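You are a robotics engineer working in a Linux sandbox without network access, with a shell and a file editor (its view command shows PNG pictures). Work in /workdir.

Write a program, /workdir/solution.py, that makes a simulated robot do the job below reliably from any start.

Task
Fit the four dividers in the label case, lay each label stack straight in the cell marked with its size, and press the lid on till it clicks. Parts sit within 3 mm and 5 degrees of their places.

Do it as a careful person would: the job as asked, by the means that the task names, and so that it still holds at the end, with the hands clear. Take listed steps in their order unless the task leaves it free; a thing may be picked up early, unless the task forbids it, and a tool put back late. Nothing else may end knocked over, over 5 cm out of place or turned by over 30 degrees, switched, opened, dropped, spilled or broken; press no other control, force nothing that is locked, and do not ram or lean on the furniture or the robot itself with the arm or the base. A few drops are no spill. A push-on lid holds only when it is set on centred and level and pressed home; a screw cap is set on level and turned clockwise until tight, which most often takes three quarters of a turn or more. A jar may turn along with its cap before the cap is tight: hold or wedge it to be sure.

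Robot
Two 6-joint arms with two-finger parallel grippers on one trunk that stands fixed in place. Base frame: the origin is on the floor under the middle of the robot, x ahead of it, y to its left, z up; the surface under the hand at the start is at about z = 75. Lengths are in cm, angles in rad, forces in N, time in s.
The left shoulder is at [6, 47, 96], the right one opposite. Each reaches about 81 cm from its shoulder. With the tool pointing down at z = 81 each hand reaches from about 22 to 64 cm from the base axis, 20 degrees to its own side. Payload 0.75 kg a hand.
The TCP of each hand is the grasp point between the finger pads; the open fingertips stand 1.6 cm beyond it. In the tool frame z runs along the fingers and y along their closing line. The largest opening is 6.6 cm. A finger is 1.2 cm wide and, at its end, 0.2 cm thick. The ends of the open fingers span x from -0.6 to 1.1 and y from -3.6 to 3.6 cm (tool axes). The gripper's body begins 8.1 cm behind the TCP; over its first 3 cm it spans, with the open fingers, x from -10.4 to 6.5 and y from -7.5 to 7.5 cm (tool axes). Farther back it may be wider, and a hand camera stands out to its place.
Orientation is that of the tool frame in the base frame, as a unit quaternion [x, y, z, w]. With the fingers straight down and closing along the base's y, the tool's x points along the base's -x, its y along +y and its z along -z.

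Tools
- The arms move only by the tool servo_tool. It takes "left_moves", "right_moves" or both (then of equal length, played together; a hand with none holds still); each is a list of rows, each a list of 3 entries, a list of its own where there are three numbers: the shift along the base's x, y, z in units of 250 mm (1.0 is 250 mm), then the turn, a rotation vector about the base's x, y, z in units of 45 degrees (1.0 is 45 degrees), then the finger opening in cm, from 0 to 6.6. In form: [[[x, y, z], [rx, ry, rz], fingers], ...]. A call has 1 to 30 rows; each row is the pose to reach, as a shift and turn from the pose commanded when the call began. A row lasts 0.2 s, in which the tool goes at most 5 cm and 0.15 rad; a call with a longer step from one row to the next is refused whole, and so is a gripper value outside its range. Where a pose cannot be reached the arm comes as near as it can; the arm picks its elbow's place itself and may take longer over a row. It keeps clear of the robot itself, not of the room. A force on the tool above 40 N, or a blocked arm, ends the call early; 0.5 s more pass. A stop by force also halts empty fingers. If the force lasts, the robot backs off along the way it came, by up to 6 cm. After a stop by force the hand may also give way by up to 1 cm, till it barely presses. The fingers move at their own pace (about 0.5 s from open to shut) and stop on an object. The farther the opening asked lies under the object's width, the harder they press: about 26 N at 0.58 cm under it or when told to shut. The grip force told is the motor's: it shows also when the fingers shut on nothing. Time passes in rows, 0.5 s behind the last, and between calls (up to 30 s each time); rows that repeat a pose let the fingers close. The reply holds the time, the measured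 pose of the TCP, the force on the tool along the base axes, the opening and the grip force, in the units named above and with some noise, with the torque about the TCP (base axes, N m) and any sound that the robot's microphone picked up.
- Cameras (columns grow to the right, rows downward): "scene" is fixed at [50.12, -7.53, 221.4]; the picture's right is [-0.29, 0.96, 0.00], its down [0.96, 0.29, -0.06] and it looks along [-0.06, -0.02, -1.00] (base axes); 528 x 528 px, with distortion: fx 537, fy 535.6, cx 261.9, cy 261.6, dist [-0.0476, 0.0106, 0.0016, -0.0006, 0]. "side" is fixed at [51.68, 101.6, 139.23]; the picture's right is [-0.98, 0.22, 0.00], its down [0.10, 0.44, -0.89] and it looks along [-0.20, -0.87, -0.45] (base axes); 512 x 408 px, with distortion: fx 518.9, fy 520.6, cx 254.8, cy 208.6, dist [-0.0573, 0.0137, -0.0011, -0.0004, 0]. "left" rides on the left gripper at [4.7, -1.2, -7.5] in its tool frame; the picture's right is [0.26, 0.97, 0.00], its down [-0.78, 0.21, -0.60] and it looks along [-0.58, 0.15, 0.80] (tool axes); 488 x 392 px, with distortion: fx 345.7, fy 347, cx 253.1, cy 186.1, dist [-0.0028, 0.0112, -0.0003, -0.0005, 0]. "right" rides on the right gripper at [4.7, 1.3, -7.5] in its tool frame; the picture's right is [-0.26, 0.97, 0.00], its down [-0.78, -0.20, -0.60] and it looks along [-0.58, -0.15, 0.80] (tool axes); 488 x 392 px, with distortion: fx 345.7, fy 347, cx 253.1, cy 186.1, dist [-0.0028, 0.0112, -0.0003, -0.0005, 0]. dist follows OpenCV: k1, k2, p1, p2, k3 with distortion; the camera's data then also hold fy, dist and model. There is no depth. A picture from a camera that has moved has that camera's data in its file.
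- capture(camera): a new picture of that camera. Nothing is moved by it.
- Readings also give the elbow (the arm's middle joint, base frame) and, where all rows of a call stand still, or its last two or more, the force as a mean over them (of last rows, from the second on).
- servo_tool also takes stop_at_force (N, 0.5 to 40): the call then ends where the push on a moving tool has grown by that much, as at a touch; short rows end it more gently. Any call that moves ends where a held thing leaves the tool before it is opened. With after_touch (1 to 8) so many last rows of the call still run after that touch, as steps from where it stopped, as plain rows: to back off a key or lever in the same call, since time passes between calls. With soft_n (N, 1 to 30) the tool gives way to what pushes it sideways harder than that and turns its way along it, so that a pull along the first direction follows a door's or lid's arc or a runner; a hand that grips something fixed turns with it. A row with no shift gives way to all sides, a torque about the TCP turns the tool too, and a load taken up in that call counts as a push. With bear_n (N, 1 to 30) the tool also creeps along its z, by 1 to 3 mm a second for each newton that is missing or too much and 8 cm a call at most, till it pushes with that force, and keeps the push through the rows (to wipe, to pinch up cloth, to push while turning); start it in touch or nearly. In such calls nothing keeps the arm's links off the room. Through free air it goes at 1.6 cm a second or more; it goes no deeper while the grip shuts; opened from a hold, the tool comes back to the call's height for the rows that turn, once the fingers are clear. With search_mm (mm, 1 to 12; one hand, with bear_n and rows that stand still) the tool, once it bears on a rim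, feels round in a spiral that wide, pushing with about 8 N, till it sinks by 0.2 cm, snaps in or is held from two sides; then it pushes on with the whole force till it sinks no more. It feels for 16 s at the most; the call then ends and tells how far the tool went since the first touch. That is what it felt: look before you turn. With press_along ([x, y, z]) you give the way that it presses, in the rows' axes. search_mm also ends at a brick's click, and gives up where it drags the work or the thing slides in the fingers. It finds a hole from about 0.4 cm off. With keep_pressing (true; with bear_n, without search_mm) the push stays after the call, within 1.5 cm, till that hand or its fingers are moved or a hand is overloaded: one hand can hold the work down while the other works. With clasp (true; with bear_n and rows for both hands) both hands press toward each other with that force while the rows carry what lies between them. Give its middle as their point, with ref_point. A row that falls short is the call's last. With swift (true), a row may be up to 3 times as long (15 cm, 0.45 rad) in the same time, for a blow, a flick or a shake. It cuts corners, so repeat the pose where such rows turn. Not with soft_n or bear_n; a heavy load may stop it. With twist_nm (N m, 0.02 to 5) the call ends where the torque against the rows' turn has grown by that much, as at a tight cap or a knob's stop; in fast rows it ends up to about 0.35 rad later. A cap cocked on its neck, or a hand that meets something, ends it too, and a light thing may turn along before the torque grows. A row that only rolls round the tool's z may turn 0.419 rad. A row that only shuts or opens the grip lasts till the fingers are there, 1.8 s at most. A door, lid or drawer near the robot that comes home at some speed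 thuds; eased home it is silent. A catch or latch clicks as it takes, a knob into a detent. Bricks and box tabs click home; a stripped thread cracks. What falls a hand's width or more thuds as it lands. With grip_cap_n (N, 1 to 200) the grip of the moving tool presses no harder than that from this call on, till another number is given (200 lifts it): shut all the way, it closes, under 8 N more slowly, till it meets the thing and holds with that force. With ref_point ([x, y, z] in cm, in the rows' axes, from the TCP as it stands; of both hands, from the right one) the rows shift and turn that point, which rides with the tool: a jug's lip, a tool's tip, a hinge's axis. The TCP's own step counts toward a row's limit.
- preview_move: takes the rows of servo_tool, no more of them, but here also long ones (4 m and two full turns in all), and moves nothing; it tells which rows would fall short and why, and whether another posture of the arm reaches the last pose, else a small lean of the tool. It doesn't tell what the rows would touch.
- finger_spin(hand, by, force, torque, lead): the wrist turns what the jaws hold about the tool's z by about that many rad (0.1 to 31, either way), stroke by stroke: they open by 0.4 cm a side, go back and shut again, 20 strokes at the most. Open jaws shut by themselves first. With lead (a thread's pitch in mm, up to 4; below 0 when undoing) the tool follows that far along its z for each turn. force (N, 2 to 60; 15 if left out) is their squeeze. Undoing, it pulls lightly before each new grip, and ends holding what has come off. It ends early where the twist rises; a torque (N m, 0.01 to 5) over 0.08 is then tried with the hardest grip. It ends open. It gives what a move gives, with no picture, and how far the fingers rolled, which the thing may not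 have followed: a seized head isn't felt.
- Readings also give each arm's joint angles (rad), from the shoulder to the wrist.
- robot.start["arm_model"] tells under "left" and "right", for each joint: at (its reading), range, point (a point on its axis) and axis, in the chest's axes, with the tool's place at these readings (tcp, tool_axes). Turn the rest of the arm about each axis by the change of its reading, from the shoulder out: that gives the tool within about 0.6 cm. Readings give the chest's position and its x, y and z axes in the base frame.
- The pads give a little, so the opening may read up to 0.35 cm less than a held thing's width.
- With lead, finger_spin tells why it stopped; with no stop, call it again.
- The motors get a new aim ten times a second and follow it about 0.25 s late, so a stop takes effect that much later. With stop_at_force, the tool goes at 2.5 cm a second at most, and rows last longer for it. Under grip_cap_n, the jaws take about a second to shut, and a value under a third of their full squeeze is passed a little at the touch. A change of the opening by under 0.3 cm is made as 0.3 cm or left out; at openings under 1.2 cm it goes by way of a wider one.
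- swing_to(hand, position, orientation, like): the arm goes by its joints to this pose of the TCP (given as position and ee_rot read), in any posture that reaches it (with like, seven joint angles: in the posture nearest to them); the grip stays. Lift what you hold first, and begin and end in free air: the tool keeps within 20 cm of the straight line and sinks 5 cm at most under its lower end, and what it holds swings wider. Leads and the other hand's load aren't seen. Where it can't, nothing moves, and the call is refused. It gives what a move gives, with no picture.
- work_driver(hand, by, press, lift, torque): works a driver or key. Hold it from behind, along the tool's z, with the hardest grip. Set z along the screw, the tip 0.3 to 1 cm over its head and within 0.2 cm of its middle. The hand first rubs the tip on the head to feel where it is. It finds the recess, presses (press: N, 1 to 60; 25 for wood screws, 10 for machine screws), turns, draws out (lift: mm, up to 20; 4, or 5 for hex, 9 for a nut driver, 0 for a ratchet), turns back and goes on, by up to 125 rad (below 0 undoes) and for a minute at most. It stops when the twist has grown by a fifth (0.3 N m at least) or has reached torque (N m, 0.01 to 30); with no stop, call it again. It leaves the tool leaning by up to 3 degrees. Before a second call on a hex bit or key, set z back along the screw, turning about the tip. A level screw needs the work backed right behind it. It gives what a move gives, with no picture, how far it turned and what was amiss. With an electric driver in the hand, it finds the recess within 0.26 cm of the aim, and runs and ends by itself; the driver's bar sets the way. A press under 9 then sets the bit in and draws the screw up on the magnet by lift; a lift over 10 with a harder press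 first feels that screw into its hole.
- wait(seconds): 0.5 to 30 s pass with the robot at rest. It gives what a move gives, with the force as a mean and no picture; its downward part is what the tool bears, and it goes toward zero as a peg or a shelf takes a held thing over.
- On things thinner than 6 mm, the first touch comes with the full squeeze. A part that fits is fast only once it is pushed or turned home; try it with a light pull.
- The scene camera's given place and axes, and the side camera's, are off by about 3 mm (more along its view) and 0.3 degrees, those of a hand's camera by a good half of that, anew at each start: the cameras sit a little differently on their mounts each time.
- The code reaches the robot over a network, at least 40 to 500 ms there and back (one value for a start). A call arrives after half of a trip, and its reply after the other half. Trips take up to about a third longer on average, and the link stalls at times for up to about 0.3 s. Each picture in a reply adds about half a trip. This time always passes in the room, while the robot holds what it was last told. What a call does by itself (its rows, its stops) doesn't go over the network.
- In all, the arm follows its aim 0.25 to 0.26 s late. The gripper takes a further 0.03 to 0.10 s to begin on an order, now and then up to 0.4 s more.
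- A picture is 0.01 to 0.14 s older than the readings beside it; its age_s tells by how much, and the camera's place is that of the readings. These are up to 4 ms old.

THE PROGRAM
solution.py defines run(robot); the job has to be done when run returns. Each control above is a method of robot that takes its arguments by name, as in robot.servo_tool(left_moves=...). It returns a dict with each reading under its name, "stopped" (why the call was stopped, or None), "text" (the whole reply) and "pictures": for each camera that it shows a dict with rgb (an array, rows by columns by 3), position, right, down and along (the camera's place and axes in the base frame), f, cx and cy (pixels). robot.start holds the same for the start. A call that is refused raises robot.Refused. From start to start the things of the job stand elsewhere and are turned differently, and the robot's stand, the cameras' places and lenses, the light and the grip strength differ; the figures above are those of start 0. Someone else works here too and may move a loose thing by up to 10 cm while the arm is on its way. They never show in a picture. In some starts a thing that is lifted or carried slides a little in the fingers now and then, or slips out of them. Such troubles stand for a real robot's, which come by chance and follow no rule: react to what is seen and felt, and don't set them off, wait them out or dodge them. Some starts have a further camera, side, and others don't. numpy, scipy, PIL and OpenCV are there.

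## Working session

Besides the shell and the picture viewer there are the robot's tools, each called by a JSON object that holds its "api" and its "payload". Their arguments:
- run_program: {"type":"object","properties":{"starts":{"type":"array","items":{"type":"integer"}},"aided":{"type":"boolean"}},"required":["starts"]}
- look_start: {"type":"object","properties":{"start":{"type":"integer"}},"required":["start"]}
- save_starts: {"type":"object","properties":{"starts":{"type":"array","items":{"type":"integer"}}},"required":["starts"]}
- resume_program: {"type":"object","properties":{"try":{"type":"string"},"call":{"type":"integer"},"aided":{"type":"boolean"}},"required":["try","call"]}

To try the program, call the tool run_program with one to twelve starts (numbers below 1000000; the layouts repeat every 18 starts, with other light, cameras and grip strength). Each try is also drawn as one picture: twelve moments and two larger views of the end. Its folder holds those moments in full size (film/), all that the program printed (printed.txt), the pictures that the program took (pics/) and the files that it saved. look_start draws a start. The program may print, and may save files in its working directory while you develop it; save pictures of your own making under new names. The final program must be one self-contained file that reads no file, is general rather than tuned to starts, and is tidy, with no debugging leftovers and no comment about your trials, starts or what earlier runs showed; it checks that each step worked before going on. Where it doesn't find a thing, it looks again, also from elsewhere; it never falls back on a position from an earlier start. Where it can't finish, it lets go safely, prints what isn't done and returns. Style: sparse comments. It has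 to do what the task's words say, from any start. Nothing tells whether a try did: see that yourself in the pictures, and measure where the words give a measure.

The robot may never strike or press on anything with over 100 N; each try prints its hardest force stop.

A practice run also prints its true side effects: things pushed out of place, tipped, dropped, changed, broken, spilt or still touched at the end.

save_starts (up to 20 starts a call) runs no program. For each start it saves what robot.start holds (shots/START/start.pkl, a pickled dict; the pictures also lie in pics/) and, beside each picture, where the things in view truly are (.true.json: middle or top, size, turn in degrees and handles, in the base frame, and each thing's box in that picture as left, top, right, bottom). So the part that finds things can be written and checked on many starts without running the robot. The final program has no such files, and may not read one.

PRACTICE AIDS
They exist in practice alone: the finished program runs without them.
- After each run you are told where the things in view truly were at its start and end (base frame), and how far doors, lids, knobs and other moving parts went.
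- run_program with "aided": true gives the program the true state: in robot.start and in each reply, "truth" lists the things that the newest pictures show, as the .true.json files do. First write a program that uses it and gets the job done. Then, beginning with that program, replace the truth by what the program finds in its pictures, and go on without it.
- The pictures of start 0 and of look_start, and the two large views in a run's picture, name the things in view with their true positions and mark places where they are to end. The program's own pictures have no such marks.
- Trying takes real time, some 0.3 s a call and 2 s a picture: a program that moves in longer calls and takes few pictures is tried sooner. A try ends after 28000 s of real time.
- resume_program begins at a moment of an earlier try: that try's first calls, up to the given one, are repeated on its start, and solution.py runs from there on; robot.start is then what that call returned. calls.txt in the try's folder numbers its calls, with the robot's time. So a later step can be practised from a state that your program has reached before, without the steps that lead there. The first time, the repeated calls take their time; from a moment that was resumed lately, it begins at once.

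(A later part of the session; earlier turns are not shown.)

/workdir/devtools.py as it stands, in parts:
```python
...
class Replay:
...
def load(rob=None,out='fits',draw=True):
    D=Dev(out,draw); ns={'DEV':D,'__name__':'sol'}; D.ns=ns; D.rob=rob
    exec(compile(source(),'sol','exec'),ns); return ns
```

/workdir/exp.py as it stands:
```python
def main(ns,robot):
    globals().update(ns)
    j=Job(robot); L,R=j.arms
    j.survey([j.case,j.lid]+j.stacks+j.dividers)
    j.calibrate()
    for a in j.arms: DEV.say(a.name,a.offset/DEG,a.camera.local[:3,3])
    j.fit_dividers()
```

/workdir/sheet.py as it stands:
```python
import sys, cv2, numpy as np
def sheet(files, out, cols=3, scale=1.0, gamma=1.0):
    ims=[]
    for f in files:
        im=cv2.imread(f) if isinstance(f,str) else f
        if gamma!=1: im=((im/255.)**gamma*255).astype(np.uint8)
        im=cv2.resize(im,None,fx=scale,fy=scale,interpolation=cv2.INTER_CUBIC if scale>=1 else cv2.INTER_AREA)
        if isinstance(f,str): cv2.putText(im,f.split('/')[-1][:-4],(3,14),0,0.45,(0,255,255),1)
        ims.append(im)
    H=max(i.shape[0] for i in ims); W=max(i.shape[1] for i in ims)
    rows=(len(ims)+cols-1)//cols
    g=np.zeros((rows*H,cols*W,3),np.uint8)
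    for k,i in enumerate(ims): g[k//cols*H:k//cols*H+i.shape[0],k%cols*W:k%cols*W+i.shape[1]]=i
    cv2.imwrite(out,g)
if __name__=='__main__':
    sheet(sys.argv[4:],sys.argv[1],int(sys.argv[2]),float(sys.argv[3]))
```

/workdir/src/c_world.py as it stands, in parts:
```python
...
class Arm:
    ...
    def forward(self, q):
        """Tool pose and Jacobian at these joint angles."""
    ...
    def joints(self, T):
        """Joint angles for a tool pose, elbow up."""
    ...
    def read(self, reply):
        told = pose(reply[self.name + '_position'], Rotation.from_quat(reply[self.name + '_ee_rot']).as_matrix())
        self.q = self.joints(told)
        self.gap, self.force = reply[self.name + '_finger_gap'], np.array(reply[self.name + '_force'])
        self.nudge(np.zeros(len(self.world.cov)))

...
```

```bash
cd /workdir && sed -n '15,$p' runs/008_start0/log.txt | cut -c1-130
```

```text
  t15 c3 r n29 [ 46.8 -13.7  87.2] err [ -1.8   0.3 -10.5] [-0.6  1.7 -0.2] F [-3. -2.  1.] g 6.59 
  t15 c3 l n29 [37.5  2.1 89. ] err [ -1.7   2.3 -14.1] [1.9 1.3 0.3] F [-4.  5.  1.] g 6.59 
  fit1 r finge n58 share 0.78 rms 0.24 sur 2 
  fit2 r case n495 share 0.98 rms 0.19 sur 1 
  fit3 l finge n58 share 0.66 rms 0.12 sur 1 
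  fit4 l case n604 share 0.97 rms 0.26 sur 6 
  t21 c6 r n10 [ 40.6 -13.8  84.9] err [-3.1 -1.9  2.5] [0.4 1.5 0.6] F [-4. -3.  1.] g 6.59 
  t21 c6 l n10 [46.5  5.  90.3] err [-0.1  1.2 -1.2] [-0.6  0.8 -0. ] F [-7.  5. -0.] g 6.59 
  fit5 r finge n58 share 0.65 rms 0.20 sur 0 
  fit6 r case n388 share 1.00 rms 0.19 sur 0 
  fit7 l finge n58 share 0.75 rms 0.12 sur 0 
  fit8 l case n649 share 0.92 rms 0.29 sur 0 
left [-0.49  0.17 -0.27 -0.54  2.78 -1.04] [ 4.79 -1.36 -7.49]
right [ 0.62 -0.04 -0.2  -0.9   0.6   0.58] [ 4.7   1.4  -7.62]
== long divider
  t24 c9 r n9 [ 44.1 -27.3  83.5] err [ 1.5 -0.4  0.5] [ 1.2  0.7 -0.4] F [1. 0. 1.] g 6.59 
  fit9 r finge n58 share 0.49 rms 0.18 sur 0 FAIL
  fit10 r long +3 n342 share 0.86 rms 0.28 sur 5 
  t26 c11 r n4 [ 43.4 -27.2  79.8] err [-2.6  2.1  1.7] [0.2 0.2 0.2] F [1. 1. 1.] g 2.03 
  fit11 r long  n104 share 0.60 rms 0.45 sur 0 
  t28 c13 r n1 [ 43.7 -27.3  79.6] err [ 0.2  1.4 -0.6] [-0.  -0.1  0.1] F [-5. -2.  1.] g 2.03 
  t29 c14 r n1 [ 43.7 -27.5  79.5] err [ 0.1 -0.6 -0.9] [-0.2  0.1 -0.1] F [ 6.  2. -4.] g 2.03 
  t30 c15 r n3 [ 43.7 -27.5  77.5] err [-0.4 -1.   0.8] [-0.3  0.  -0.2] F [1. 0. 1.] g 2.03 
  t31 c16 r n1 [ 43.7 -27.4  77.4] err [ 0.  -0.  -0.4] [ 0.1 -0.3  0.2] F [-4. -1.  1.] g 2.03 
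  t33 c17 r n2 [ 43.7 -27.3  77.4] err [0. 0. 0.] [0. 0. 0.] F [-4. -1.  2.] g 0.23 
  t34 c18 r n4 [ 43.8 -27.3  80.3] err [ 0.4  0.4 -1. ] [0.2 0.1 0.1] F [ 0.  0. -3.] g 0.23 
  t39 c19 r n18 [ 49.  -12.   82.6] err [-1.8 -0.4 -3.9] [-2.3  0.9  0.1] F [0. 0. 2.] g 0.23 
  t39 c19 l n18 [37.4  1.9 90.5] err [ 0.7 -3.4  0.3] [ 1.  -0.8 -0.4] F [ 4. -6. -1.] g 6.59 
  fit12 l finge n58 share 0.70 rms 0.22 sur 0 
  fit13 l case n585 share 0.97 rms 0.25 sur 1 
  fit14 l long  n92 share 0.64 rms 0.46 sur 1 
  rel [  2.36   0.09   5.46  -2.55  -1.17 -89.85]
  fit15 r case n161 share 1.00 rms 0.18 sur 0 
  fit16 r long  n19 share 1.00 rms 0.54 sur 0 
  rel [  2.33   0.12   5.48  -2.49  -1.05 -89.8 ]
  t41 c22 r n2 [ 49.1 -12.3  81.1] err [-0.7 -0.3  0.3] [0.  0.3 0.1] F [1. 0. 2.] g 0.23 
  fit17 l case n539 share 0.97 rms 0.25 sur 0 
  fit18 l long  n98 share 0.68 rms 0.33 sur 4 
  rel [  2.43  -0.33   3.89  -2.79  -2.56 -89.75]
  fit19 r case n144 share 1.00 rms 0.24 sur 15 
  fit20 r long  n19 share 1.00 rms 0.55 sur 0 
  rel [  2.47  -0.4    3.85  -2.71  -2.7  -89.84]
  t43 c25 r n1 [ 49.5 -12.2  81. ] err [ 2.7 -0.7  0.2] [-0.  -0.6 -0.4] F [-6. -4.  1.] g 0.23 
  t44 c26 r n1 [ 49.2 -12.3  81. ] err [-0.2 -1.1 -0.2] [-0.2  0.2 -0. ] F [-3. -2. -0.] g 0.23 
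  t45 c27 r n1 [ 49.2 -12.1  81. ] err [-0.4  0.6 -0.3] [-0.1  0.1  0.1] F [ 3.  3. -0.] g 0.23 
  t46 c28 r n2 [ 49.1 -12.3  80. ] err [-1.  -1.2 -0.6] [-0.   0.   0.2] F [-0. -0.  2.] g 0.23 
  fit21 l case n537 share 0.95 rms 0.25 sur 1 
  fit22 l long  n89 share 0.68 rms 0.36 sur 2 
  rel [  2.5   -0.3    3.03  -2.35  -2.29 -89.87]
  fit23 r case n129 share 1.00 rms 0.16 sur 8 
  fit24 r long  n19 share 0.95 rms 0.53 sur 0 
  rel [  2.46  -0.25   3.09  -2.45  -2.27 -89.8 ]
  t48 c31 r n1 [ 49.2 -12.4  79.9] err [ 0.  -1.3 -1. ] [ 0.   0.  -0.2] F [2. 1. 1.] g 0.23 
  t49 c32 r n1 [ 49.  -12.1  80. ] err [-1.2  1.4 -0.2] [ 0.1 -0.1 -0.2] F [-5. -3.  1.] g 0.23 
  t50 c33 r n2 [ 49.3 -11.9  80.1] err [ 1.2 -0.7  0.3] [ 0.  -0.  -0.1] F [-5. -4.  0.] g 0.23 
  fit25 l case n523 share 0.97 rms 0.27 sur 2 
  fit26 l long  n87 share 0.61 rms 0.27 sur 0 
  rel [  2.69   0.04   3.07  -2.36  -2.43 -90.07]
  fit27 r case n133 share 1.00 rms 0.16 sur 3 
  fit28 r long  n19 share 0.89 rms 0.32 sur 0 
  rel [  2.72   0.04   3.09  -2.38  -2.49 -89.88]
  t52 c36 r n3 [ 49.1 -12.   79.6] err [ 0.5 -0.5  0.8] [0.2 0.1 0. ] F [ 6.  4. -2.] g 0.23 
  fit29 l case n527 share 0.97 rms 0.27 sur 2 
  fit30 l long  n89 share 0.58 rms 0.36 sur 1 
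  rel [  2.54  -0.03   2.57   0.18   0.23 -90.21]
  fit31 r case n130 share 1.00 rms 0.16 sur 2 
  fit32 r long  n19 share 0.95 rms 0.54 sur 0 
  rel [  2.52  -0.06   2.58   0.05   0.23 -90.33]
  t55 c39 r n3 [ 49.2 -12.   78.9] err [0.2 0.1 2.2] [ 0.3 -0.  -0.1] F [-4. -3.  2.] g 0.23 
  rel [  2.58   0.02   1.9    0.23   0.21 -90.1 ] 
  t56 c40 r n3 [ 49.2 -11.9  77.9] err [0.9 0.6 0.9] [ 0.1 -0.1  0.2] F [-5. -2.  2.] g 0.23 
  rel [  2.64   0.07   0.86   0.16   0.05 -89.77] 
  t57 c41 r n2 [ 49.3 -11.9  77.5] err [1.5 1.2 3. ] [ 0.4 -0.1  0.2] F [ 0. -1.  5.] g 0.23 
  rel [  2.7    0.13   0.47   0.42   0.18 -89.78] 
  t59 c42 r n2 [ 49.4 -11.8  77.4] err [2.1 1.8 7.7] [ 0.7 -0.5  0.2] F [ 2. -2. 12.] g 0.23 
  rel [  2.78   0.19   0.46   0.93   0.19 -89.83] 
  fit33 l case n490 share 0.97 rms 0.27 sur 27 
  fit34 l long  n69 share 0.93 rms 0.15 sur 1 
  rel [  2.59   0.01   0.44   0.6   -0.36 -89.9 ]
  fit35 r case n97 share 0.99 rms 0.12 sur 0 
  fit36 r long  n18 share 0.67 rms 0.69 sur 0 
  rel [  2.57  -0.03   0.43   0.47  -0.37 -89.99]
  t60 c45 r n1 [ 49.3 -11.9  77.6] err [-0.8 -0.7  0.8] [ 0.1 -0.1  0.1] F [-4. -3.  0.] g 0.23 
  t63 c46 r n2 [ 49.3 -11.9  77.6] err [0. 0. 0.] [0. 0. 0.] F [4. 2. 0.] g 1.33 
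  t64 c47 r n4 [ 49.5 -11.8  80.6] err [ 2.   0.2 -0.4] [ 0.1  0.2 -0.1] F [ 0. -0. -3.] g 1.33 
  fit37 l case n512 share 0.97 rms 0.25 sur 3 
  fit38 l long  n133 share 0.76 rms 0.32 sur 1 
  rel [  2.48  -0.07   0.52   0.33  -0.39 -89.84]
  fit39 r case n188 share 1.00 rms 0.17 sur 0 
  fit40 r long  n91 share 0.55 rms 0.40 sur 1 
  rel [  2.55  -0.07   0.44   0.25  -0.29 -89.83]
== long divider
  t70 c50 r n17 [ 43.8 -34.4  84.2] err [ 0.  -0.5  7.5] [ 1.   2.3 -0.1] F [1. 2. 2.] g 6.55 
  fit41 r finge n58 share 0.97 rms 0.20 sur 0 
  fit42 r short+long +short n334 share 0.87 rms 0.32 sur 2 
  t72 c52 r n4 [ 43.7 -34.3  79.6] err [-1.8  1.6 -0.7] [-0.2  0.2 -0. ] F [ 0. -1.  1.] g 1.99 
  fit43 r long  n101 share 0.58 rms 0.40 sur 0 
  t73 c54 r n1 [ 43.8 -34.6  79.5] err [-0.4 -1.3 -1.4] [ 0.1 -0.1  0.1] F [-2.  0.  0.] g 1.99 
  t74 c55 r n1 [ 44.  -34.4  79.7] err [1.3 0.1 0.2] [ 0.1 -0.3  0.1] F [-5. -1.  0.] g 1.99 
  t75 c56 r n3 [ 43.7 -34.4  77.4] err [-1.7  0.7 -0.7] [0.  0.  0.4] F [-2.  0.  1.] g 1.99 
  t76 c57 r n1 [ 43.9 -34.6  77.4] err [ 0.4 -1.4 -0.4] [ 0.   0.1 -0.3] F [-4. -1.  2.] g 1.99 
  t77 c58 r n1 [ 43.9 -34.4  77.5] err [0.  0.7 0.4] [-0.1  0.1 -0.1] F [ 3.  0. -3.] g 1.99 
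  t79 c59 r n2 [ 43.9 -34.4  77.5] err [0. 0. 0.] [0. 0. 0.] F [ 2.  0. -0.] g 0.23 
  t80 c60 r n4 [ 44.  -34.2  80.6] err [1.1 1.7 1.1] [ 0.1 -0.1  0.1] F [ 1.  0. -3.] g 0.23 
  t85 c61 r n18 [ 44.2 -12.   82.7] err [ 0.4 -1.8 -3.9] [-2.3  0.6  0.1] F [ 1. -0.  1.] g 0.23 
  t85 c61 l n18 [37.6  2.7 90.6] err [1.1 2.4 1.6] [0.1 0.1 0.5] F [ 3. -5. -0.] g 6.59 
  fit44 l case n499 share 0.95 rms 0.29 sur 0 
  fit45 l long  n88 share 0.61 rms 0.36 sur 2 
  rel [ -2.6   -0.25   5.31  -2.7   -1.9  -89.91]
  fit46 r case n124 share 1.00 rms 0.21 sur 1 
  fit47 r long  n18 share 1.00 rms 0.42 sur 0 
  rel [ -2.6   -0.28   5.3   -2.73  -1.94 -89.95]
  t87 c64 r n2 [ 44.1 -12.   81.3] err [-1.3 -0.1 -0.4] [-0.   0.2  0.1] F [1. 1. 1.] g 0.23 
  fit48 l case n499 share 0.95 rms 0.31 sur 2 
  fit49 l long  n74 share 0.55 rms 0.18 sur 1 
  rel [ -2.71  -0.24   3.89  -2.46  -2.21 -89.86]
  fit50 r case n106 share 1.00 rms 0.23 sur 0 
  fit51 r long  n18 share 1.00 rms 0.40 sur 0 
  rel [ -2.71  -0.25   3.89  -2.45  -2.21 -89.83]
  t89 c67 r n1 [ 44.3 -12.1  81.3] err [ 1.2 -0.4 -0.6] [-0.   0.1 -0. ] F [-5. -2. -1.] g 0.23 
  t90 c68 r n1 [ 44.1 -12.1  81.3] err [-0.7 -0.4 -0.4] [-0.3  0.  -0.1] F [ 6.  3. -2.] g 0.23 
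  t91 c69 r n2 [ 44.1 -12.3  80.3] err [-1.1 -2.5 -0.4] [-0.4  0.3  0.1] F [-1. -1.  2.] g 0.23 
  fit52 l case n496 share 0.94 rms 0.33 sur 1 
  fit53 l long  n69 share 0.64 rms 0.31 sur 0 
  rel [ -2.66  -0.51   2.98  -2.79  -2.3  -89.88]
  fit54 r case n88 share 1.00 rms 0.27 sur 0 
  fit55 r long  n18 share 1.00 rms 0.40 sur 0 
  rel [ -2.66  -0.51   2.99  -2.79  -2.3  -89.82]
  t93 c72 r n1 [ 44.2 -11.9  80.4] err [0.6 1.5 0.5] [ 0.3 -0.   0.2] F [-4. -3.  1.] g 0.23 
  t94 c73 r n1 [ 44.2 -12.   80.3] err [-0.3  0.6 -0.3] [ 0.1 -0.  -0.1] F [ 5.  3. -3.] g 0.23 
  t95 c74 r n2 [ 44.3 -11.6  80.4] err [ 0.9 -0.2 -0.1] [ 0.2 -0.2 -0.2] F [-4. -4.  1.] g 0.23 
  fit56 l case n492 share 0.94 rms 0.29 sur 9 
  fit57 l long  n68 share 0.61 rms 0.28 sur 1 
  rel [ -2.42   0.04   3.03  -1.97  -2.33 -90.  ]
  fit58 r case n104 share 1.00 rms 0.26 sur 0 
  fit59 r long  n18 share 0.89 rms 0.45 sur 0 
  rel [ -2.39   0.03   3.03  -1.93  -2.34 -89.9 ]
  t97 c77 r n3 [ 44.3 -11.7  79.7] err [ 1.4 -0.4 -0.8] [-0. -0.  0.] F [1. 1. 1.] g 0.23 
  fit60 l case n483 share 0.94 rms 0.34 sur 2 
  fit61 l long  n73 share 0.57 rms 0.28 sur 1 
  rel [ -2.44  -0.04   2.38   0.04  -0.05 -89.85]
  fit62 r case n89 share 1.00 rms 0.22 sur 1 
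  fit63 r long  n18 share 0.94 rms 0.37 sur 0 
  rel [ -2.48  -0.07   2.4   -0.03  -0.07 -89.95]
  t99 c80 r n2 [ 44.3 -11.6  79.1] err [1.2 0.  1.5] [ 0.  -0.2 -0.1] F [1. 1. 3.] g 0.23 
  rel [ -2.42   0.     1.82   0.21  -0.16 -90.14] 
  t101 c81 r n3 [ 44.3 -11.7  78.2] err [ 0.7 -0.3  1.4] [ 0.1 -0.3 -0.3] F [1. 0. 2.] g 0.23 
  rel [ -2.46  -0.02   0.91   0.32  -0.11 -90.29] 
  t102 c82 r n2 [ 44.3 -11.6  77.8] err [1.3 0.4 2.6] [-0.  -0.1 -0.2] F [-4. -3.  4.] g 0.23 
  rel [ -2.41   0.04   0.43   0.07  -0.13 -90.17] 
  t103 c83 r n2 [ 44.5 -11.5  77.7] err [2.6 1.5 7.4] [ 0.9 -0.5 -0.3] F [ 0. -1. 12.] g 0.23 
  rel [ -2.26   0.18   0.43   1.11   0.32 -90.3 ] 
  fit64 l case n430 share 0.93 rms 0.31 sur 23 
  fit65 l long  n54 share 0.80 rms 0.13 sur 0 
  rel [ -2.46   0.05   0.37   0.88  -0.06 -89.85]
  fit66 r case n84 share 1.00 rms 0.22 sur 2 
  fit67 r long  n18 share 0.67 rms 0.61 sur 0 
  rel [ -2.52  -0.01   0.4    0.81  -0.06 -89.81]
  t105 c86 r n1 [ 44.4 -11.5  77.8] err [-0.  -0.5 -0.4] [ 0.1 -0.3 -0. ] F [-5. -3.  2.] g 0.23 
  t107 c87 r n2 [ 44.4 -11.5  77.8] err [0. 0. 0.] [0. 0. 0.] F [-1.  0. -0.] g 1.33 
  t108 c88 r n4 [ 44.5 -11.5  80.8] err [0.4 0.3 0. ] [ 0.  -0.1 -0.1] F [-0.  0. -3.] g 1.33 
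  fit68 l case n459 share 0.93 rms 0.28 sur 1 
  fit69 l long  n115 share 0.70 rms 0.16 sur 0 
  rel [ -2.52  -0.05   0.44   0.38  -0.33 -90.04]
  fit70 r case n168 share 1.00 rms 0.19 sur 0 
  fit71 r long  n81 share 0.52 rms 0.38 sur 0 
  rel [ -2.52  -0.05   0.43   0.38  -0.33 -90.04]
== short divider
  t124 c93 r n61 [ 42.  -30.9  84.2] err [0.9 0.2 7.2] [-1.7 -0.1 -0.5] F [-0.  0.  2.] g 6.59 
  fit72 r short+short n132 share 0.47 rms 0.42 sur 4 FAIL
  fit73 r short+short n133 share 0.51 rms 0.34 sur 0 
  t126 c95 r n4 [ 41.8 -30.8  79.6] err [-0.9  1.1 -0.7] [-0.3  0.2  0.3] F [1. 0. 2.] g 1.95 
  fit74 r short n98 share 0.37 rms 0.47 sur 1 FAIL
  fit75 r short n98 share 0.32 rms 0.43 sur 0 FAIL
  t128 c97 r n1 [ 42.  -31.   79.7] err [ 1.3 -0.5  1. ] [ 0.1 -0.2 -0.2] F [ 1.  1. -3.] g 1.95 
  t129 c98 r n1 [ 41.9 -31.   79.7] err [-0.  -0.7  0.5] [ 0.1 -0.1  0.3] F [ 0. -0.  1.] g 1.95 
  t130 c99 r n3 [ 41.6 -30.9  77.2] err [-3.1 -0.1 -2.6] [-0.4  0.6  0.1] F [-2. -2.  3.] g 1.95 
  t131 c100 r n1 [ 42.2 -30.8  77.6] err [2.8 1.2 1.7] [ 0.4 -0.5 -0.5] F [ 0. -0. -3.] g 1.95 
  t132 c101 r n1 [ 42.  -31.   77.5] err [ 1.  -0.4  0.6] [ 0.3 -0.1  0.4] F [ 2.  1. -1.] g 1.95 
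  t133 c102 r n1 [ 41.7 -31.   77.2] err [-1.8 -1.  -2.4] [-0.5  0.5 -0. ] F [-3. -2.  1.] g 1.95 
  t134 c103 r n1 [ 42.1 -31.1  77.5] err [ 1.9 -1.5  1. ] [ 0.1 -0.2 -0.3] F [ 2.  0. -3.] g 1.95 
  t135 c104 r n2 [ 42.1 -31.1  77.7] err [0. 0. 0.] [0. 0. 0.] F [ 1. -0.  0.] g 0.23 
  t137 c105 r n4 [ 42.2 -31.   80.9] err [1.3 1.3 2.1] [ 0.4 -0.5  0.3] F [ 1.  0. -3.] g 0.23 
  t140 c106 r n10 [45.9 -7.5 82.1] err [ -2.7   0.7 -11.7] [-0.8  0.3 -0. ] F [-2. -2.  0.] g 0.23 
  t140 c106 l n10 [47.1  5.5 90.5] err [ 0.6 -0.4  0.4] [-0.6  1.4 -0.1] F [-5.  4. -0.] g 6.59 
  fit76 l case n465 share 0.95 rms 0.24 sur 0 
  fit77 l short n123 share 0.67 rms 0.40 sur 5 
  rel [-0.37  2.96  4.42 -1.02  0.5  -0.15]
  fit78 r case n148 share 1.00 rms 0.22 sur 8 
  fit79 r short n17 share 0.35 rms 0.41 sur 0 FAIL
  fit80 r short n16 share 0.38 rms 0.31 sur 0 FAIL
  rel [-0.4   2.84  4.36 -1.33  0.44 -0.01]
  t142 c109 r n1 [46.6 -7.9 81.7] err [ 4.1 -3.9  2. ] [-0.5  0.1 -0.2] F [-4. -5.  0.] g 0.23 
  fit81 l case n424 share 0.98 rms 0.27 sur 1 
  fit82 l short n114 share 0.68 rms 0.34 sur 0 
  rel [ 0.3   2.65  4.22 -0.67  3.42 -0.23]
  fit83 r case n140 share 1.00 rms 0.23 sur 22 
  fit84 r short n18 share 0.33 rms 0.65 sur 0 FAIL
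  fit85 r short n18 share 0.28 rms 0.53 sur 0 FAIL
  rel [ 0.3   2.82  4.28 -0.67  3.42 -0.24]
  t144 c112 r n1 [46.1 -7.6 81.6] err [-0.1  0.4  0.9] [ 0.1  0.2 -0.1] F [ 5.  6. -2.] g 0.23 
  t145 c113 r n1 [46.  -7.7 81.5] err [-0.2  0.2 -0.4] [ 0.1 -0.   0.1] F [ 1.  0. -1.] g 0.23 
  t146 c114 r n2 [46.  -7.7 80.5] err [-0.3 -0.5 -0.9] [-0.2  0.2 -0. ] F [-3. -3.  1.] g 0.23 
  fit86 l case n417 share 0.97 rms 0.25 sur 4 
  fit87 l short n111 share 0.71 rms 0.36 sur 0 
  rel [-0.33  2.91  2.94 -0.44  3.63 -0.01]
  fit88 r case n120 share 1.00 rms 0.20 sur 1 
  fit89 r short n18 share 0.06 rms 1.15 sur 1 FAIL
  fit90 r short n17 share 0.18 rms 0.53 sur 0 FAIL
  rel [-0.3   2.91  2.94 -0.48  3.58  0.1 ]
  t148 c117 r n1 [46.1 -7.7 80.5] err [-0.7 -0.8 -0.8] [-0.2  0.1  0. ] F [0. 1. 0.] g 0.23 
  t149 c118 r n1 [46.2 -7.4 80.6] err [0.7 1.6 1. ] [ 0.3 -0.1 -0. ] F [-2. -3. -1.] g 0.23 
  t151 c119 r n2 [46.5 -7.5 80.7] err [-0.8  0.6  1.4] [ 0.3 -0.1 -0.1] F [-4. -3.  1.] g 0.23 
  fit91 l case n408 share 0.97 rms 0.25 sur 2 
  fit92 l short n111 share 0.66 rms 0.34 sur 0 
  rel [ 0.03  3.15  3.21  0.05  3.63 -0.26]
  fit93 r case n127 share 1.00 rms 0.19 sur 1 
  fit94 r short n19 share 0.32 rms 0.48 sur 6 FAIL
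  fit95 r short n18 share 0.33 rms 0.40 sur 3 FAIL
  rel [ 0.03  3.1   3.19  0.04  3.59 -0.1 ]
  t153 c122 r n3 [46.4 -7.7 80.1] err [ 0.6 -0.3  1.6] [-0.1 -0.1 -0.2] F [ 4.  4. -2.] g 0.23 
  fit96 l case n396 share 0.99 rms 0.24 sur 1 
  fit97 l short n112 share 0.67 rms 0.19 sur 0 
  rel [ 0.06  3.    2.62 -0.34 -0.05  0.02]
  fit98 r case n123 share 1.00 rms 0.20 sur 2 
  fit99 r short n17 share 0.53 rms 0.61 sur 5 
  rel [ 0.08  2.9   2.53  0.58  1.23 -1.41]
  t156 c125 r n3 [46.3 -7.7 79.5] err [-0.  -1.9  2.8] [ 0.4 -0.3 -0.5] F [1. 1. 3.] g 0.23 
  rel [ 0.01  2.87  1.96  0.37 -0.29 -0.54] 
  t157 c126 r n3 [46.3 -7.5 78.6] err [ 0.3 -0.6  2.4] [ 0.4 -0.3  0. ] F [-3. -2.  2.] g 0.23 
  rel [ 0.04  3.01  1.01  0.41 -0.3   0.05] 
  t158 c127 r n3 [46.3 -7.5 78.1] err [-0.  -0.2  3.5] [ 0.5 -0.3 -0.1] F [-3. -4.  4.] g 0.23 
  rel [ 0.01  3.05  0.52  0.45 -0.3  -0.07] 
  t160 c128 r n3 [46.3 -7.4 77.9] err [0.8 0.4 6.2] [ 0.6 -0.5 -0.1] F [-4. -4.  8.] g 0.23 
  rel [ 0.1   3.12  0.29  0.58 -0.52 -0.05] 
  fit100 l case n376 share 0.92 rms 0.23 sur 34 
  fit101 l short n75 share 0.81 rms 0.45 sur 5 
  rel [ 0.09  2.97  0.31  0.34  0.25 -0.56]
  fit102 r case n100 share 0.95 rms 0.29 sur 3 
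  fit103 r short n17 share 0.35 rms 0.74 sur 0 FAIL
  rel [ 0.1   2.92  0.29  0.35  0.41 -0.97]
  t162 c131 r n1 [46.2 -7.5 78. ] err [-0.3 -2.  -0.6] [-0.1 -0.2  0.1] F [ 5.  6. -3.] g 0.23 
  t163 c132 r n2 [46.2 -7.5 78.1] err [0. 0. 0.] [0. 0. 0.] F [ 4.  5. -3.] g 1.33 
  t165 c133 r n4 [46.1 -7.5 81.1] err [-0.7 -0.1 -0.6] [ 0.2 -0.1  0.3] F [ 1.  1. -4.] g 1.33 
  fit104 l case n441 share 0.96 rms 0.24 sur 7 
  fit105 l short n130 share 0.78 rms 0.27 sur 2 
  rel [-0.01  2.94  0.34 -0.14 -0.01  0.22]
  fit106 r case n182 share 1.00 rms 0.20 sur 1 
  fit107 r short n64 share 0.41 rms 0.29 sur 1 FAIL
  fit108 r short n64 share 0.42 rms 0.35 sur 0 FAIL
  rel [-0.01  2.94  0.34 -0.14 -0.01  0.22]
== short divider
  t174 c137 r n32 [ 43.6 -37.7  84.5] err [-2.   2.1 10.3] [-1.5  2.5 -0.2] F [1. 0. 2.] g 6.59 
  fit109 r short n115 share 0.92 rms 0.33 sur 5 
  t176 c139 r n4 [ 43.7 -38.1  79.3] err [ 0.4  0.1 -3.1] [-0.   0.  -0.1] F [0. 0. 2.] g 2.03 
  fit110 r short n98 share 0.69 rms 0.49 sur 0 
  t177 c141 r n1 [ 43.6 -38.2  79.6] err [-1.4 -1.3 -0.4] [ 0.1  0.4 -0. ] F [ 3.  0. -3.] g 2.03 
  t178 c142 r n1 [ 43.8 -37.9  79.8] err [1.1 1.3 1.8] [-0.  -0.2 -0. ] F [ 0.  1. -3.] g 2.03 
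  t179 c143 r n1 [ 43.8 -38.1  79.7] err [ 1.3 -0.6  0.7] [ 0.  -0.3  0.1] F [0. 1. 0.] g 2.03 
  t180 c144 r n1 [ 43.6 -38.1  79.6] err [-0.8 -0.6 -0.5] [-0.   0.1 -0. ] F [ 1. -1.  2.] g 2.03 
  t181 c145 r n3 [ 43.5 -38.   77.4] err [-1.8  0.3 -0.9] [-0.1  0.5  0. ] F [-1. -0.  1.] g 2.03 
  t182 c146 r n1 [ 43.9 -38.   77.5] err [1.7 0.4 0.9] [ 0.2 -0.5  0.2] F [ 5.  1. -2.] g 2.03 
  t183 c147 r n1 [ 43.8 -38.1  77.5] err [1.4 0.1 0.6] [ 0.  -0.6  0. ] F [-1.  0.  1.] g 2.03 
  t184 c148 r n1 [ 43.7 -38.1  77.4] err [ 0.3  0.1 -0.4] [-0.  -0.2 -0.1] F [-4. -0.  1.] g 2.03 
  t186 c149 r n2 [ 43.6 -38.1  77.4] err [0. 0. 0.] [0. 0. 0.] F [-5. -1.  2.] g 0.23 
  t187 c150 r n4 [ 43.7 -38.   80.3] err [ 0.6  0.7 -1.7] [ 0.1  0.2 -0.3] F [ 0. -0. -3.] g 0.23 
  t195 c152 r n31 [ 46.1 -13.9  82.9] err [-2.2 -2.8 -1.2] [-1.3  2.4  0.3] F [1. 0. 2.] g 0.23 
  t195 c152 l n31 [46.7  5.5 90.2] err [-3.3 -1.5 -2.3] [ 0.1 -0.1 -0.3] F [ 6. -6. -1.] g 6.59 
  fit111 l case n526 share 0.92 rms 0.25 sur 0 
  fit112 l short n128 share 0.74 rms 0.48 sur 2 
  rel [  -0.31   -3.39    5.52   -3.51   -1.93 -179.56]
  fit113 r case n165 share 0.99 rms 0.21 sur 1 
  fit114 r short n16 share 0.56 rms 0.35 sur 0 
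  rel [  -0.32   -3.41    5.51   -3.47   -1.99 -179.49]
  t197 c155 r n2 [ 46.4 -13.7  81.1] err [ 1.9 -0.6 -2. ] [-0.1 -0.1 -0. ] F [-3. -3.  1.] g 0.23 
  fit115 l case n514 share 0.91 rms 0.29 sur 1 
  fit116 l short n126 share 0.69 rms 0.48 sur 2 
  rel [ -0.03  -3.13   3.84   5.4    0.12 179.91]
  fit117 r case n127 share 1.00 rms 0.20 sur 4 
  fit118 r short n17 share 0.29 rms 0.37 sur 0 FAIL
  fit119 r short n18 share 0.28 rms 0.25 sur 0 FAIL
  rel [  -0.01   -3.09    3.86   -5.38    0.01 -179.89]
  t199 c158 r n1 [ 46.3 -13.7  81.1] err [ 0.8  0.  -1.7] [ 0.3  0.1 -0. ] F [ 4.  4. -2.] g 0.23 
  t200 c159 r n1 [ 46.1 -13.8  81.2] err [-0.6 -0.7 -1.1] [-0.1  0.2 -0.1] F [ 2.  2. -3.] g 0.23 
  t201 c160 r n1 [ 46.2 -13.7  81.2] err [-0.3 -0.1 -0.2] [-0.2 -0.1  0.2] F [ 1. -0. -3.] g 0.23 
  t202 c161 r n2 [ 46.2 -13.7  80.4] err [ 0.1 -0.3  0.5] [ 0.2 -0.2 -0.1] F [0. 1. 3.] g 0.23 
  fit120 l case n484 share 0.94 rms 0.27 sur 2 
  fit121 l short n105 share 0.30 rms 0.42 sur 3 FAIL
  fit122 l short n104 share 0.42 rms 0.39 sur 2 FAIL
  rel [ -0.27  -3.12   3.07   5.18  -0.25 179.84]
  fit123 r case n115 share 0.99 rms 0.23 sur 1 
  fit124 r short n16 share 0.38 rms 0.35 sur 0 FAIL
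  fit125 r short n17 share 0.35 rms 0.34 sur 0 FAIL
  rel [ -0.27  -3.16   3.06   5.19  -0.08 179.78]
  t204 c164 r n1 [ 46.2 -13.6  80.3] err [ 0.1 -0.2  0.3] [ 0.1 -0.2 -0.1] F [-4. -4.  1.] g 0.23 
  t205 c165 r n2 [ 46.6 -13.5  80.3] err [0.1 1.4 0. ] [ 0.  -0.   0.1] F [-4. -3.  1.] g 0.23 
  fit126 l case n473 share 0.93 rms 0.30 sur 9 
  fit127 l short n126 share 0.61 rms 0.47 sur 0 
  rel [  0.04  -2.93   2.92   5.43   0.14 179.77]
  fit128 r case n118 share 0.99 rms 0.21 sur 2 
  fit129 r short n16 share 0.25 rms 0.66 sur 4 FAIL
  fit130 r short n18 share 0.28 rms 0.48 sur 0 FAIL
  rel [ -0.    -2.87   2.93   5.46   0.15 179.64]
  t208 c168 r n3 [ 46.7 -13.5  79.8] err [ 1.1  1.7 -0.5] [-0.1  0.1  0.1] F [ 4.  5. -3.] g 0.23 
  fit131 l case n450 share 0.96 rms 0.28 sur 8 
  fit132 l short n125 share 0.65 rms 0.33 sur 0 
  rel [  0.06  -2.9    2.51  -0.22   0.52 179.77]
  fit133 r case n112 share 0.96 rms 0.22 sur 2 
  fit134 r short n16 share 0.19 rms 0.59 sur 4 FAIL
  fit135 r short n18 share 0.17 rms 0.18 sur 0 FAIL
  rel [  0.02  -2.89   2.52  -0.21   0.51 179.69]
  t210 c171 r n3 [ 46.9 -13.5  79.4] err [2.  1.9 4.6] [ 0.4 -0.5 -0.3] F [0. 2. 5.] g 0.23 
  rel [  0.23  -2.86   2.14  -0.74  -0.58 179.7 ] 
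  t212 c172 r n4 [ 47.2 -13.3  79.1] err [ 4.2  3.4 10.5] [ 0.8 -1.   0. ] F [-3. -2. 14.] g 0.23 
  rel [   0.48   -2.71    1.84    1.67    1.23 -179.98] 
  t214 c173 r n5 [ 47.3 -13.2  79.1] err [ 5.3  4.4 16.2] [ 1.2 -1.5  0.2] F [-3. -1. 18.] g 0.23 
  rel [   0.62   -2.59    1.82    2.41    1.73 -179.8 ] 
  t216 c174 r n6 [ 47.4 -13.1  79.1] err [ 7.1  5.6 21. ] [ 1.4 -2.   0.3] F [-4. -3. 21.] g 0.23 
  rel [   0.83   -2.47    1.81    3.33    2.05 -179.64] 
  fit136 l case n444 share 0.57 rms 0.46 sur 62 
  fit137 l short n110 share 0.54 rms 0.41 sur 1 
  rel [  0.58  -2.85   1.26  -0.44  -2.13 179.91]
  fit138 r case n112 share 0.50 rms 0.39 sur 23 FAIL
  fit139 r case n109 share 0.90 rms 0.21 sur 1 
  fit140 r short n18 share 0.56 rms 0.44 sur 2 
  rel [ -0.11  -3.03   1.2    0.76  -3.04 178.34]
  t218 c177 r n1 [ 47.7 -12.8  79.1] err [2.  1.6 7.2] [ 0.7 -0.5 -0.5] F [-4. -5.  9.] g 0.23 
  t220 c178 r n2 [ 47.7 -12.8  79.1] err [0. 0. 0.] [0. 0. 0.] F [-1. -1.  1.] g 1.33 
  t222 c179 r n4 [ 47.9 -12.6  82. ] err [ 1.7  1.9 -1.3] [0.1 0.1 0.2] F [ 0.  1. -3.] g 1.33 
  fit141 l case n471 share 0.89 rms 0.25 sur 14 
  fit142 l short n131 share 0.35 rms 0.48 sur 0 FAIL
  fit143 l short n132 share 0.47 rms 0.46 sur 2 FAIL
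  rel [  0.24  -2.88   1.2   -0.86  -1.01 179.48]
  fit144 r case n220 share 0.94 rms 0.23 sur 8 
  fit145 r short n61 share 0.39 rms 0.34 sur 1 FAIL
  fit146 r short n61 share 0.39 rms 0.34 sur 0 FAIL
  rel [  0.24  -2.88   1.2   -0.86  -1.01 179.48]
```

```bash
cd /workdir && d=runs/008_start0/fits; python3 sheet.py viz/a.png 3 0.62 $d/073.jpg $d/074.jpg $d/084.jpg $d/018.jpg $d/020.jpg $d/122.jpg $d/132.jpg $d/134.jpg $d/143.jpg
```

```text
(no output)
```

View /workdir/viz/a.png

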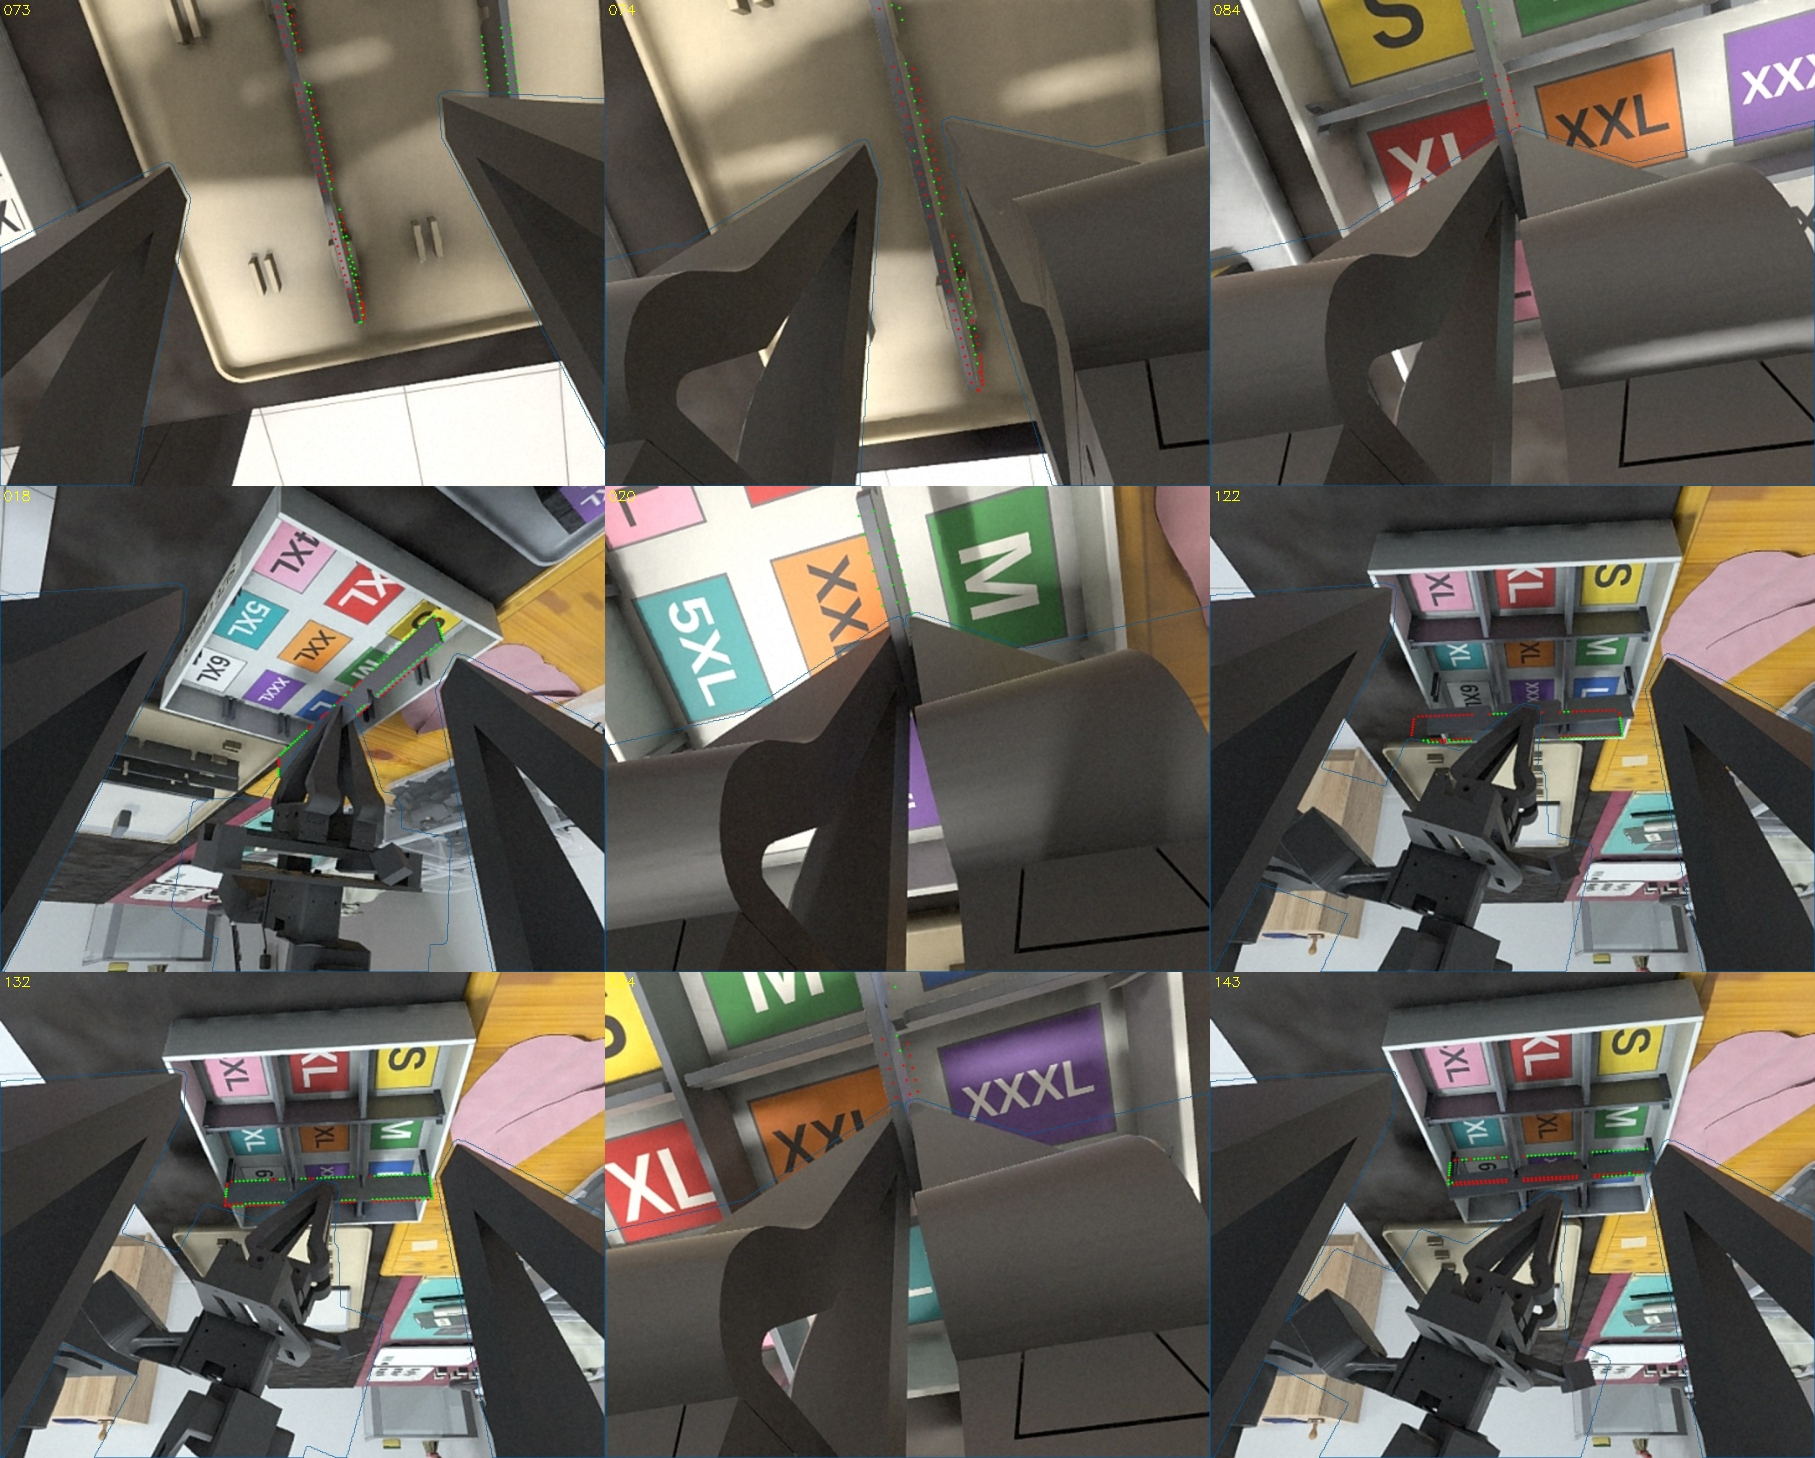

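```bash
cd /workdir && export OMP_NUM_THREADS=1 && cat > t13.py <<'EOF'
import sys,io,contextlib,devtools,numpy as np,pickle
rows=[]
for run in ('runs/008_start0','runs/008_start3'):
    rob=devtools.Replay(run); ns=devtools.load(rob,'viz/fits',False)
    def mv(L):
        a=L['self'].right
        if a in L['ways']:
            r=L['reply']; J=a.forward(a.q)[1]
            w=np.r_[r['right_force'],np.array(r['right_wrist_torque'])*100]
            rows.append((run[-1],a.joints(a.aim)-a.q,J.T@w/100,w,a.slack.copy(),L['touching'],a.q.copy()))
    ns['DEV'].move=mv; e={}
    with contextlib.redirect_stdout(io.StringIO()):
        exec(open('exp.py').read(),e); e['main'](ns,rob)
pickle.dump(rows,open('t13.pkl','wb'))
for s in '03':
    R=[r for r in rows if r[0]==s]
    dq=np.array([r[1] for r in R])*1000; tau=np.array([r[2] for r in R]); big=np.array([r[3][2]>7 for r in R])
    for j in range(6):
        A=np.c_[tau[:,j],np.ones(len(R))]; c=np.linalg.lstsq(A,dq[:,j],rcond=None)[0]
        print(s,j,'mrad/Nm',c.round(1),'res',np.std(A@c-dq[:,j]).round(1),'tau rng',np.percentile(tau[:,j],[10,90]).round(2),'big',np.c_[tau[big,j],dq[big,j]].round(1).tolist()[:7])
EOF
python3 t13.py; grep -c FAIL runs/008_start3/log.txt; grep -A1 -E "^  t.* F \[.*[0-9][0-9]\.\]" runs/008_start3/log.txt | cut -c1-120; grep -h -i -E "click|sound|thud" runs/008_start*/calls.txt | head -3
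```

```text
0 0 mrad/Nm [-1.   0.8] res 4.2 tau rng [-0.35  0.44] big [[-1.3, 4.9], [-0.3, 6.1], [-0.4, 3.4], [0.1, -2.6], [0.5, -1.5], [-0.2, -0.8], [-0.5, 3.3]]
0 1 mrad/Nm [-5.3  4. ] res 11.8 tau rng [-1.42  0.96] big [[-6.8, 26.0], [-6.2, 28.1], [-2.9, 29.6], [-6.6, 30.0], [-8.7, 41.8], [-10.1, 50.1], [-3.8, 26.4]]
0 2 mrad/Nm [-4.2  2.3] res 10.5 tau rng [-1.51  1.51] big [[-3.6, 9.0], [-3.2, 4.7], [0.0, -16.5], [-2.7, 13.4], [-3.9, 11.3], [-4.3, 11.8], [-0.4, -4.0]]
0 3 mrad/Nm [-6.   0.3] res 10.0 tau rng [-0.13  0.15] big [[0.3, -10.4], [0.4, -10.8], [0.0, 1.7], [-0.2, 0.5], [-0.3, 1.3], [-0.6, 7.5], [-0.0, -2.9]]
0 4 mrad/Nm [ 1.8 -4.2] res 14.9 tau rng [-0.91  0.92] big [[-0.3, -7.0], [-0.1, -1.0], [1.1, 4.1], [0.2, -3.2], [-0.1, -2.4], [0.0, -1.5], [0.8, 0.4]]
0 5 mrad/Nm [-29.7  -0.1] res 10.8 tau rng [-0.04  0.04] big [[-0.0, 10.4], [-0.0, 5.1], [0.1, -3.2], [0.0, 0.9], [0.0, 3.2], [0.0, 0.9], [0.1, -6.0]]
3 0 mrad/Nm [-2.4  0.4] res 3.1 tau rng [-0.31  0.27] big [[0.4, -2.4], [0.2, -4.2], [-0.1, 2.3], [-0.4, 2.6], [-0.1, 4.4]]
3 1 mrad/Nm [-7.7  2.7] res 12.2 tau rng [-1.36  1.3 ] big [[-4.9, 29.6], [-3.4, 18.2], [-3.1, 33.7], [-3.1, 19.5], [-5.4, 30.1]]
3 2 mrad/Nm [-4.8  0.7] res 11.3 tau rng [-1.28  1.67] big [[-0.4, -9.9], [-1.5, 7.6], [-0.4, -17.8], [-0.7, 5.2], [-0.4, -5.3]]
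3 3 mrad/Nm [-12.4   0.3] res 10.8 tau rng [-0.18  0.11] big [[0.1, -5.0], [0.1, 5.6], [0.0, 0.1], [-0.1, 2.0], [0.1, -2.9]]
3 4 mrad/Nm [ 0.1 -2.9] res 12.4 tau rng [-0.85  1.04] big [[1.2, 0.6], [0.1, -3.4], [1.0, 5.4], [0.9, -5.6], [2.3, -8.6]]
3 5 mrad/Nm [86.5 -0.4] res 9.5 tau rng [-0.05  0.04] big [[-0.1, -3.9], [-0.1, 1.7], [0.0, -4.7], [-0.0, -5.4], [-0.0, -3.1]]
12
  t48 c42 r n2 [ 45.5 -17.5  77.5] err [2.1 1.4 7.1] [ 0.6 -0.6 -0.5] F [-6. -4. 13.] g 0.2 
  rel [  2.78   0.19   0.4    0.98   0.13 -90.48] 
--
  t150 c166 r n2 [ 43.  -18.8  77.5] err [0.8 0.8 7.4] [ 0.4 -0.2 -0.2] F [-6. -5. 15.] g 0.2 
  rel [ 0.08 -2.94  0.4   0.47 -0.17 -0.23] 
```

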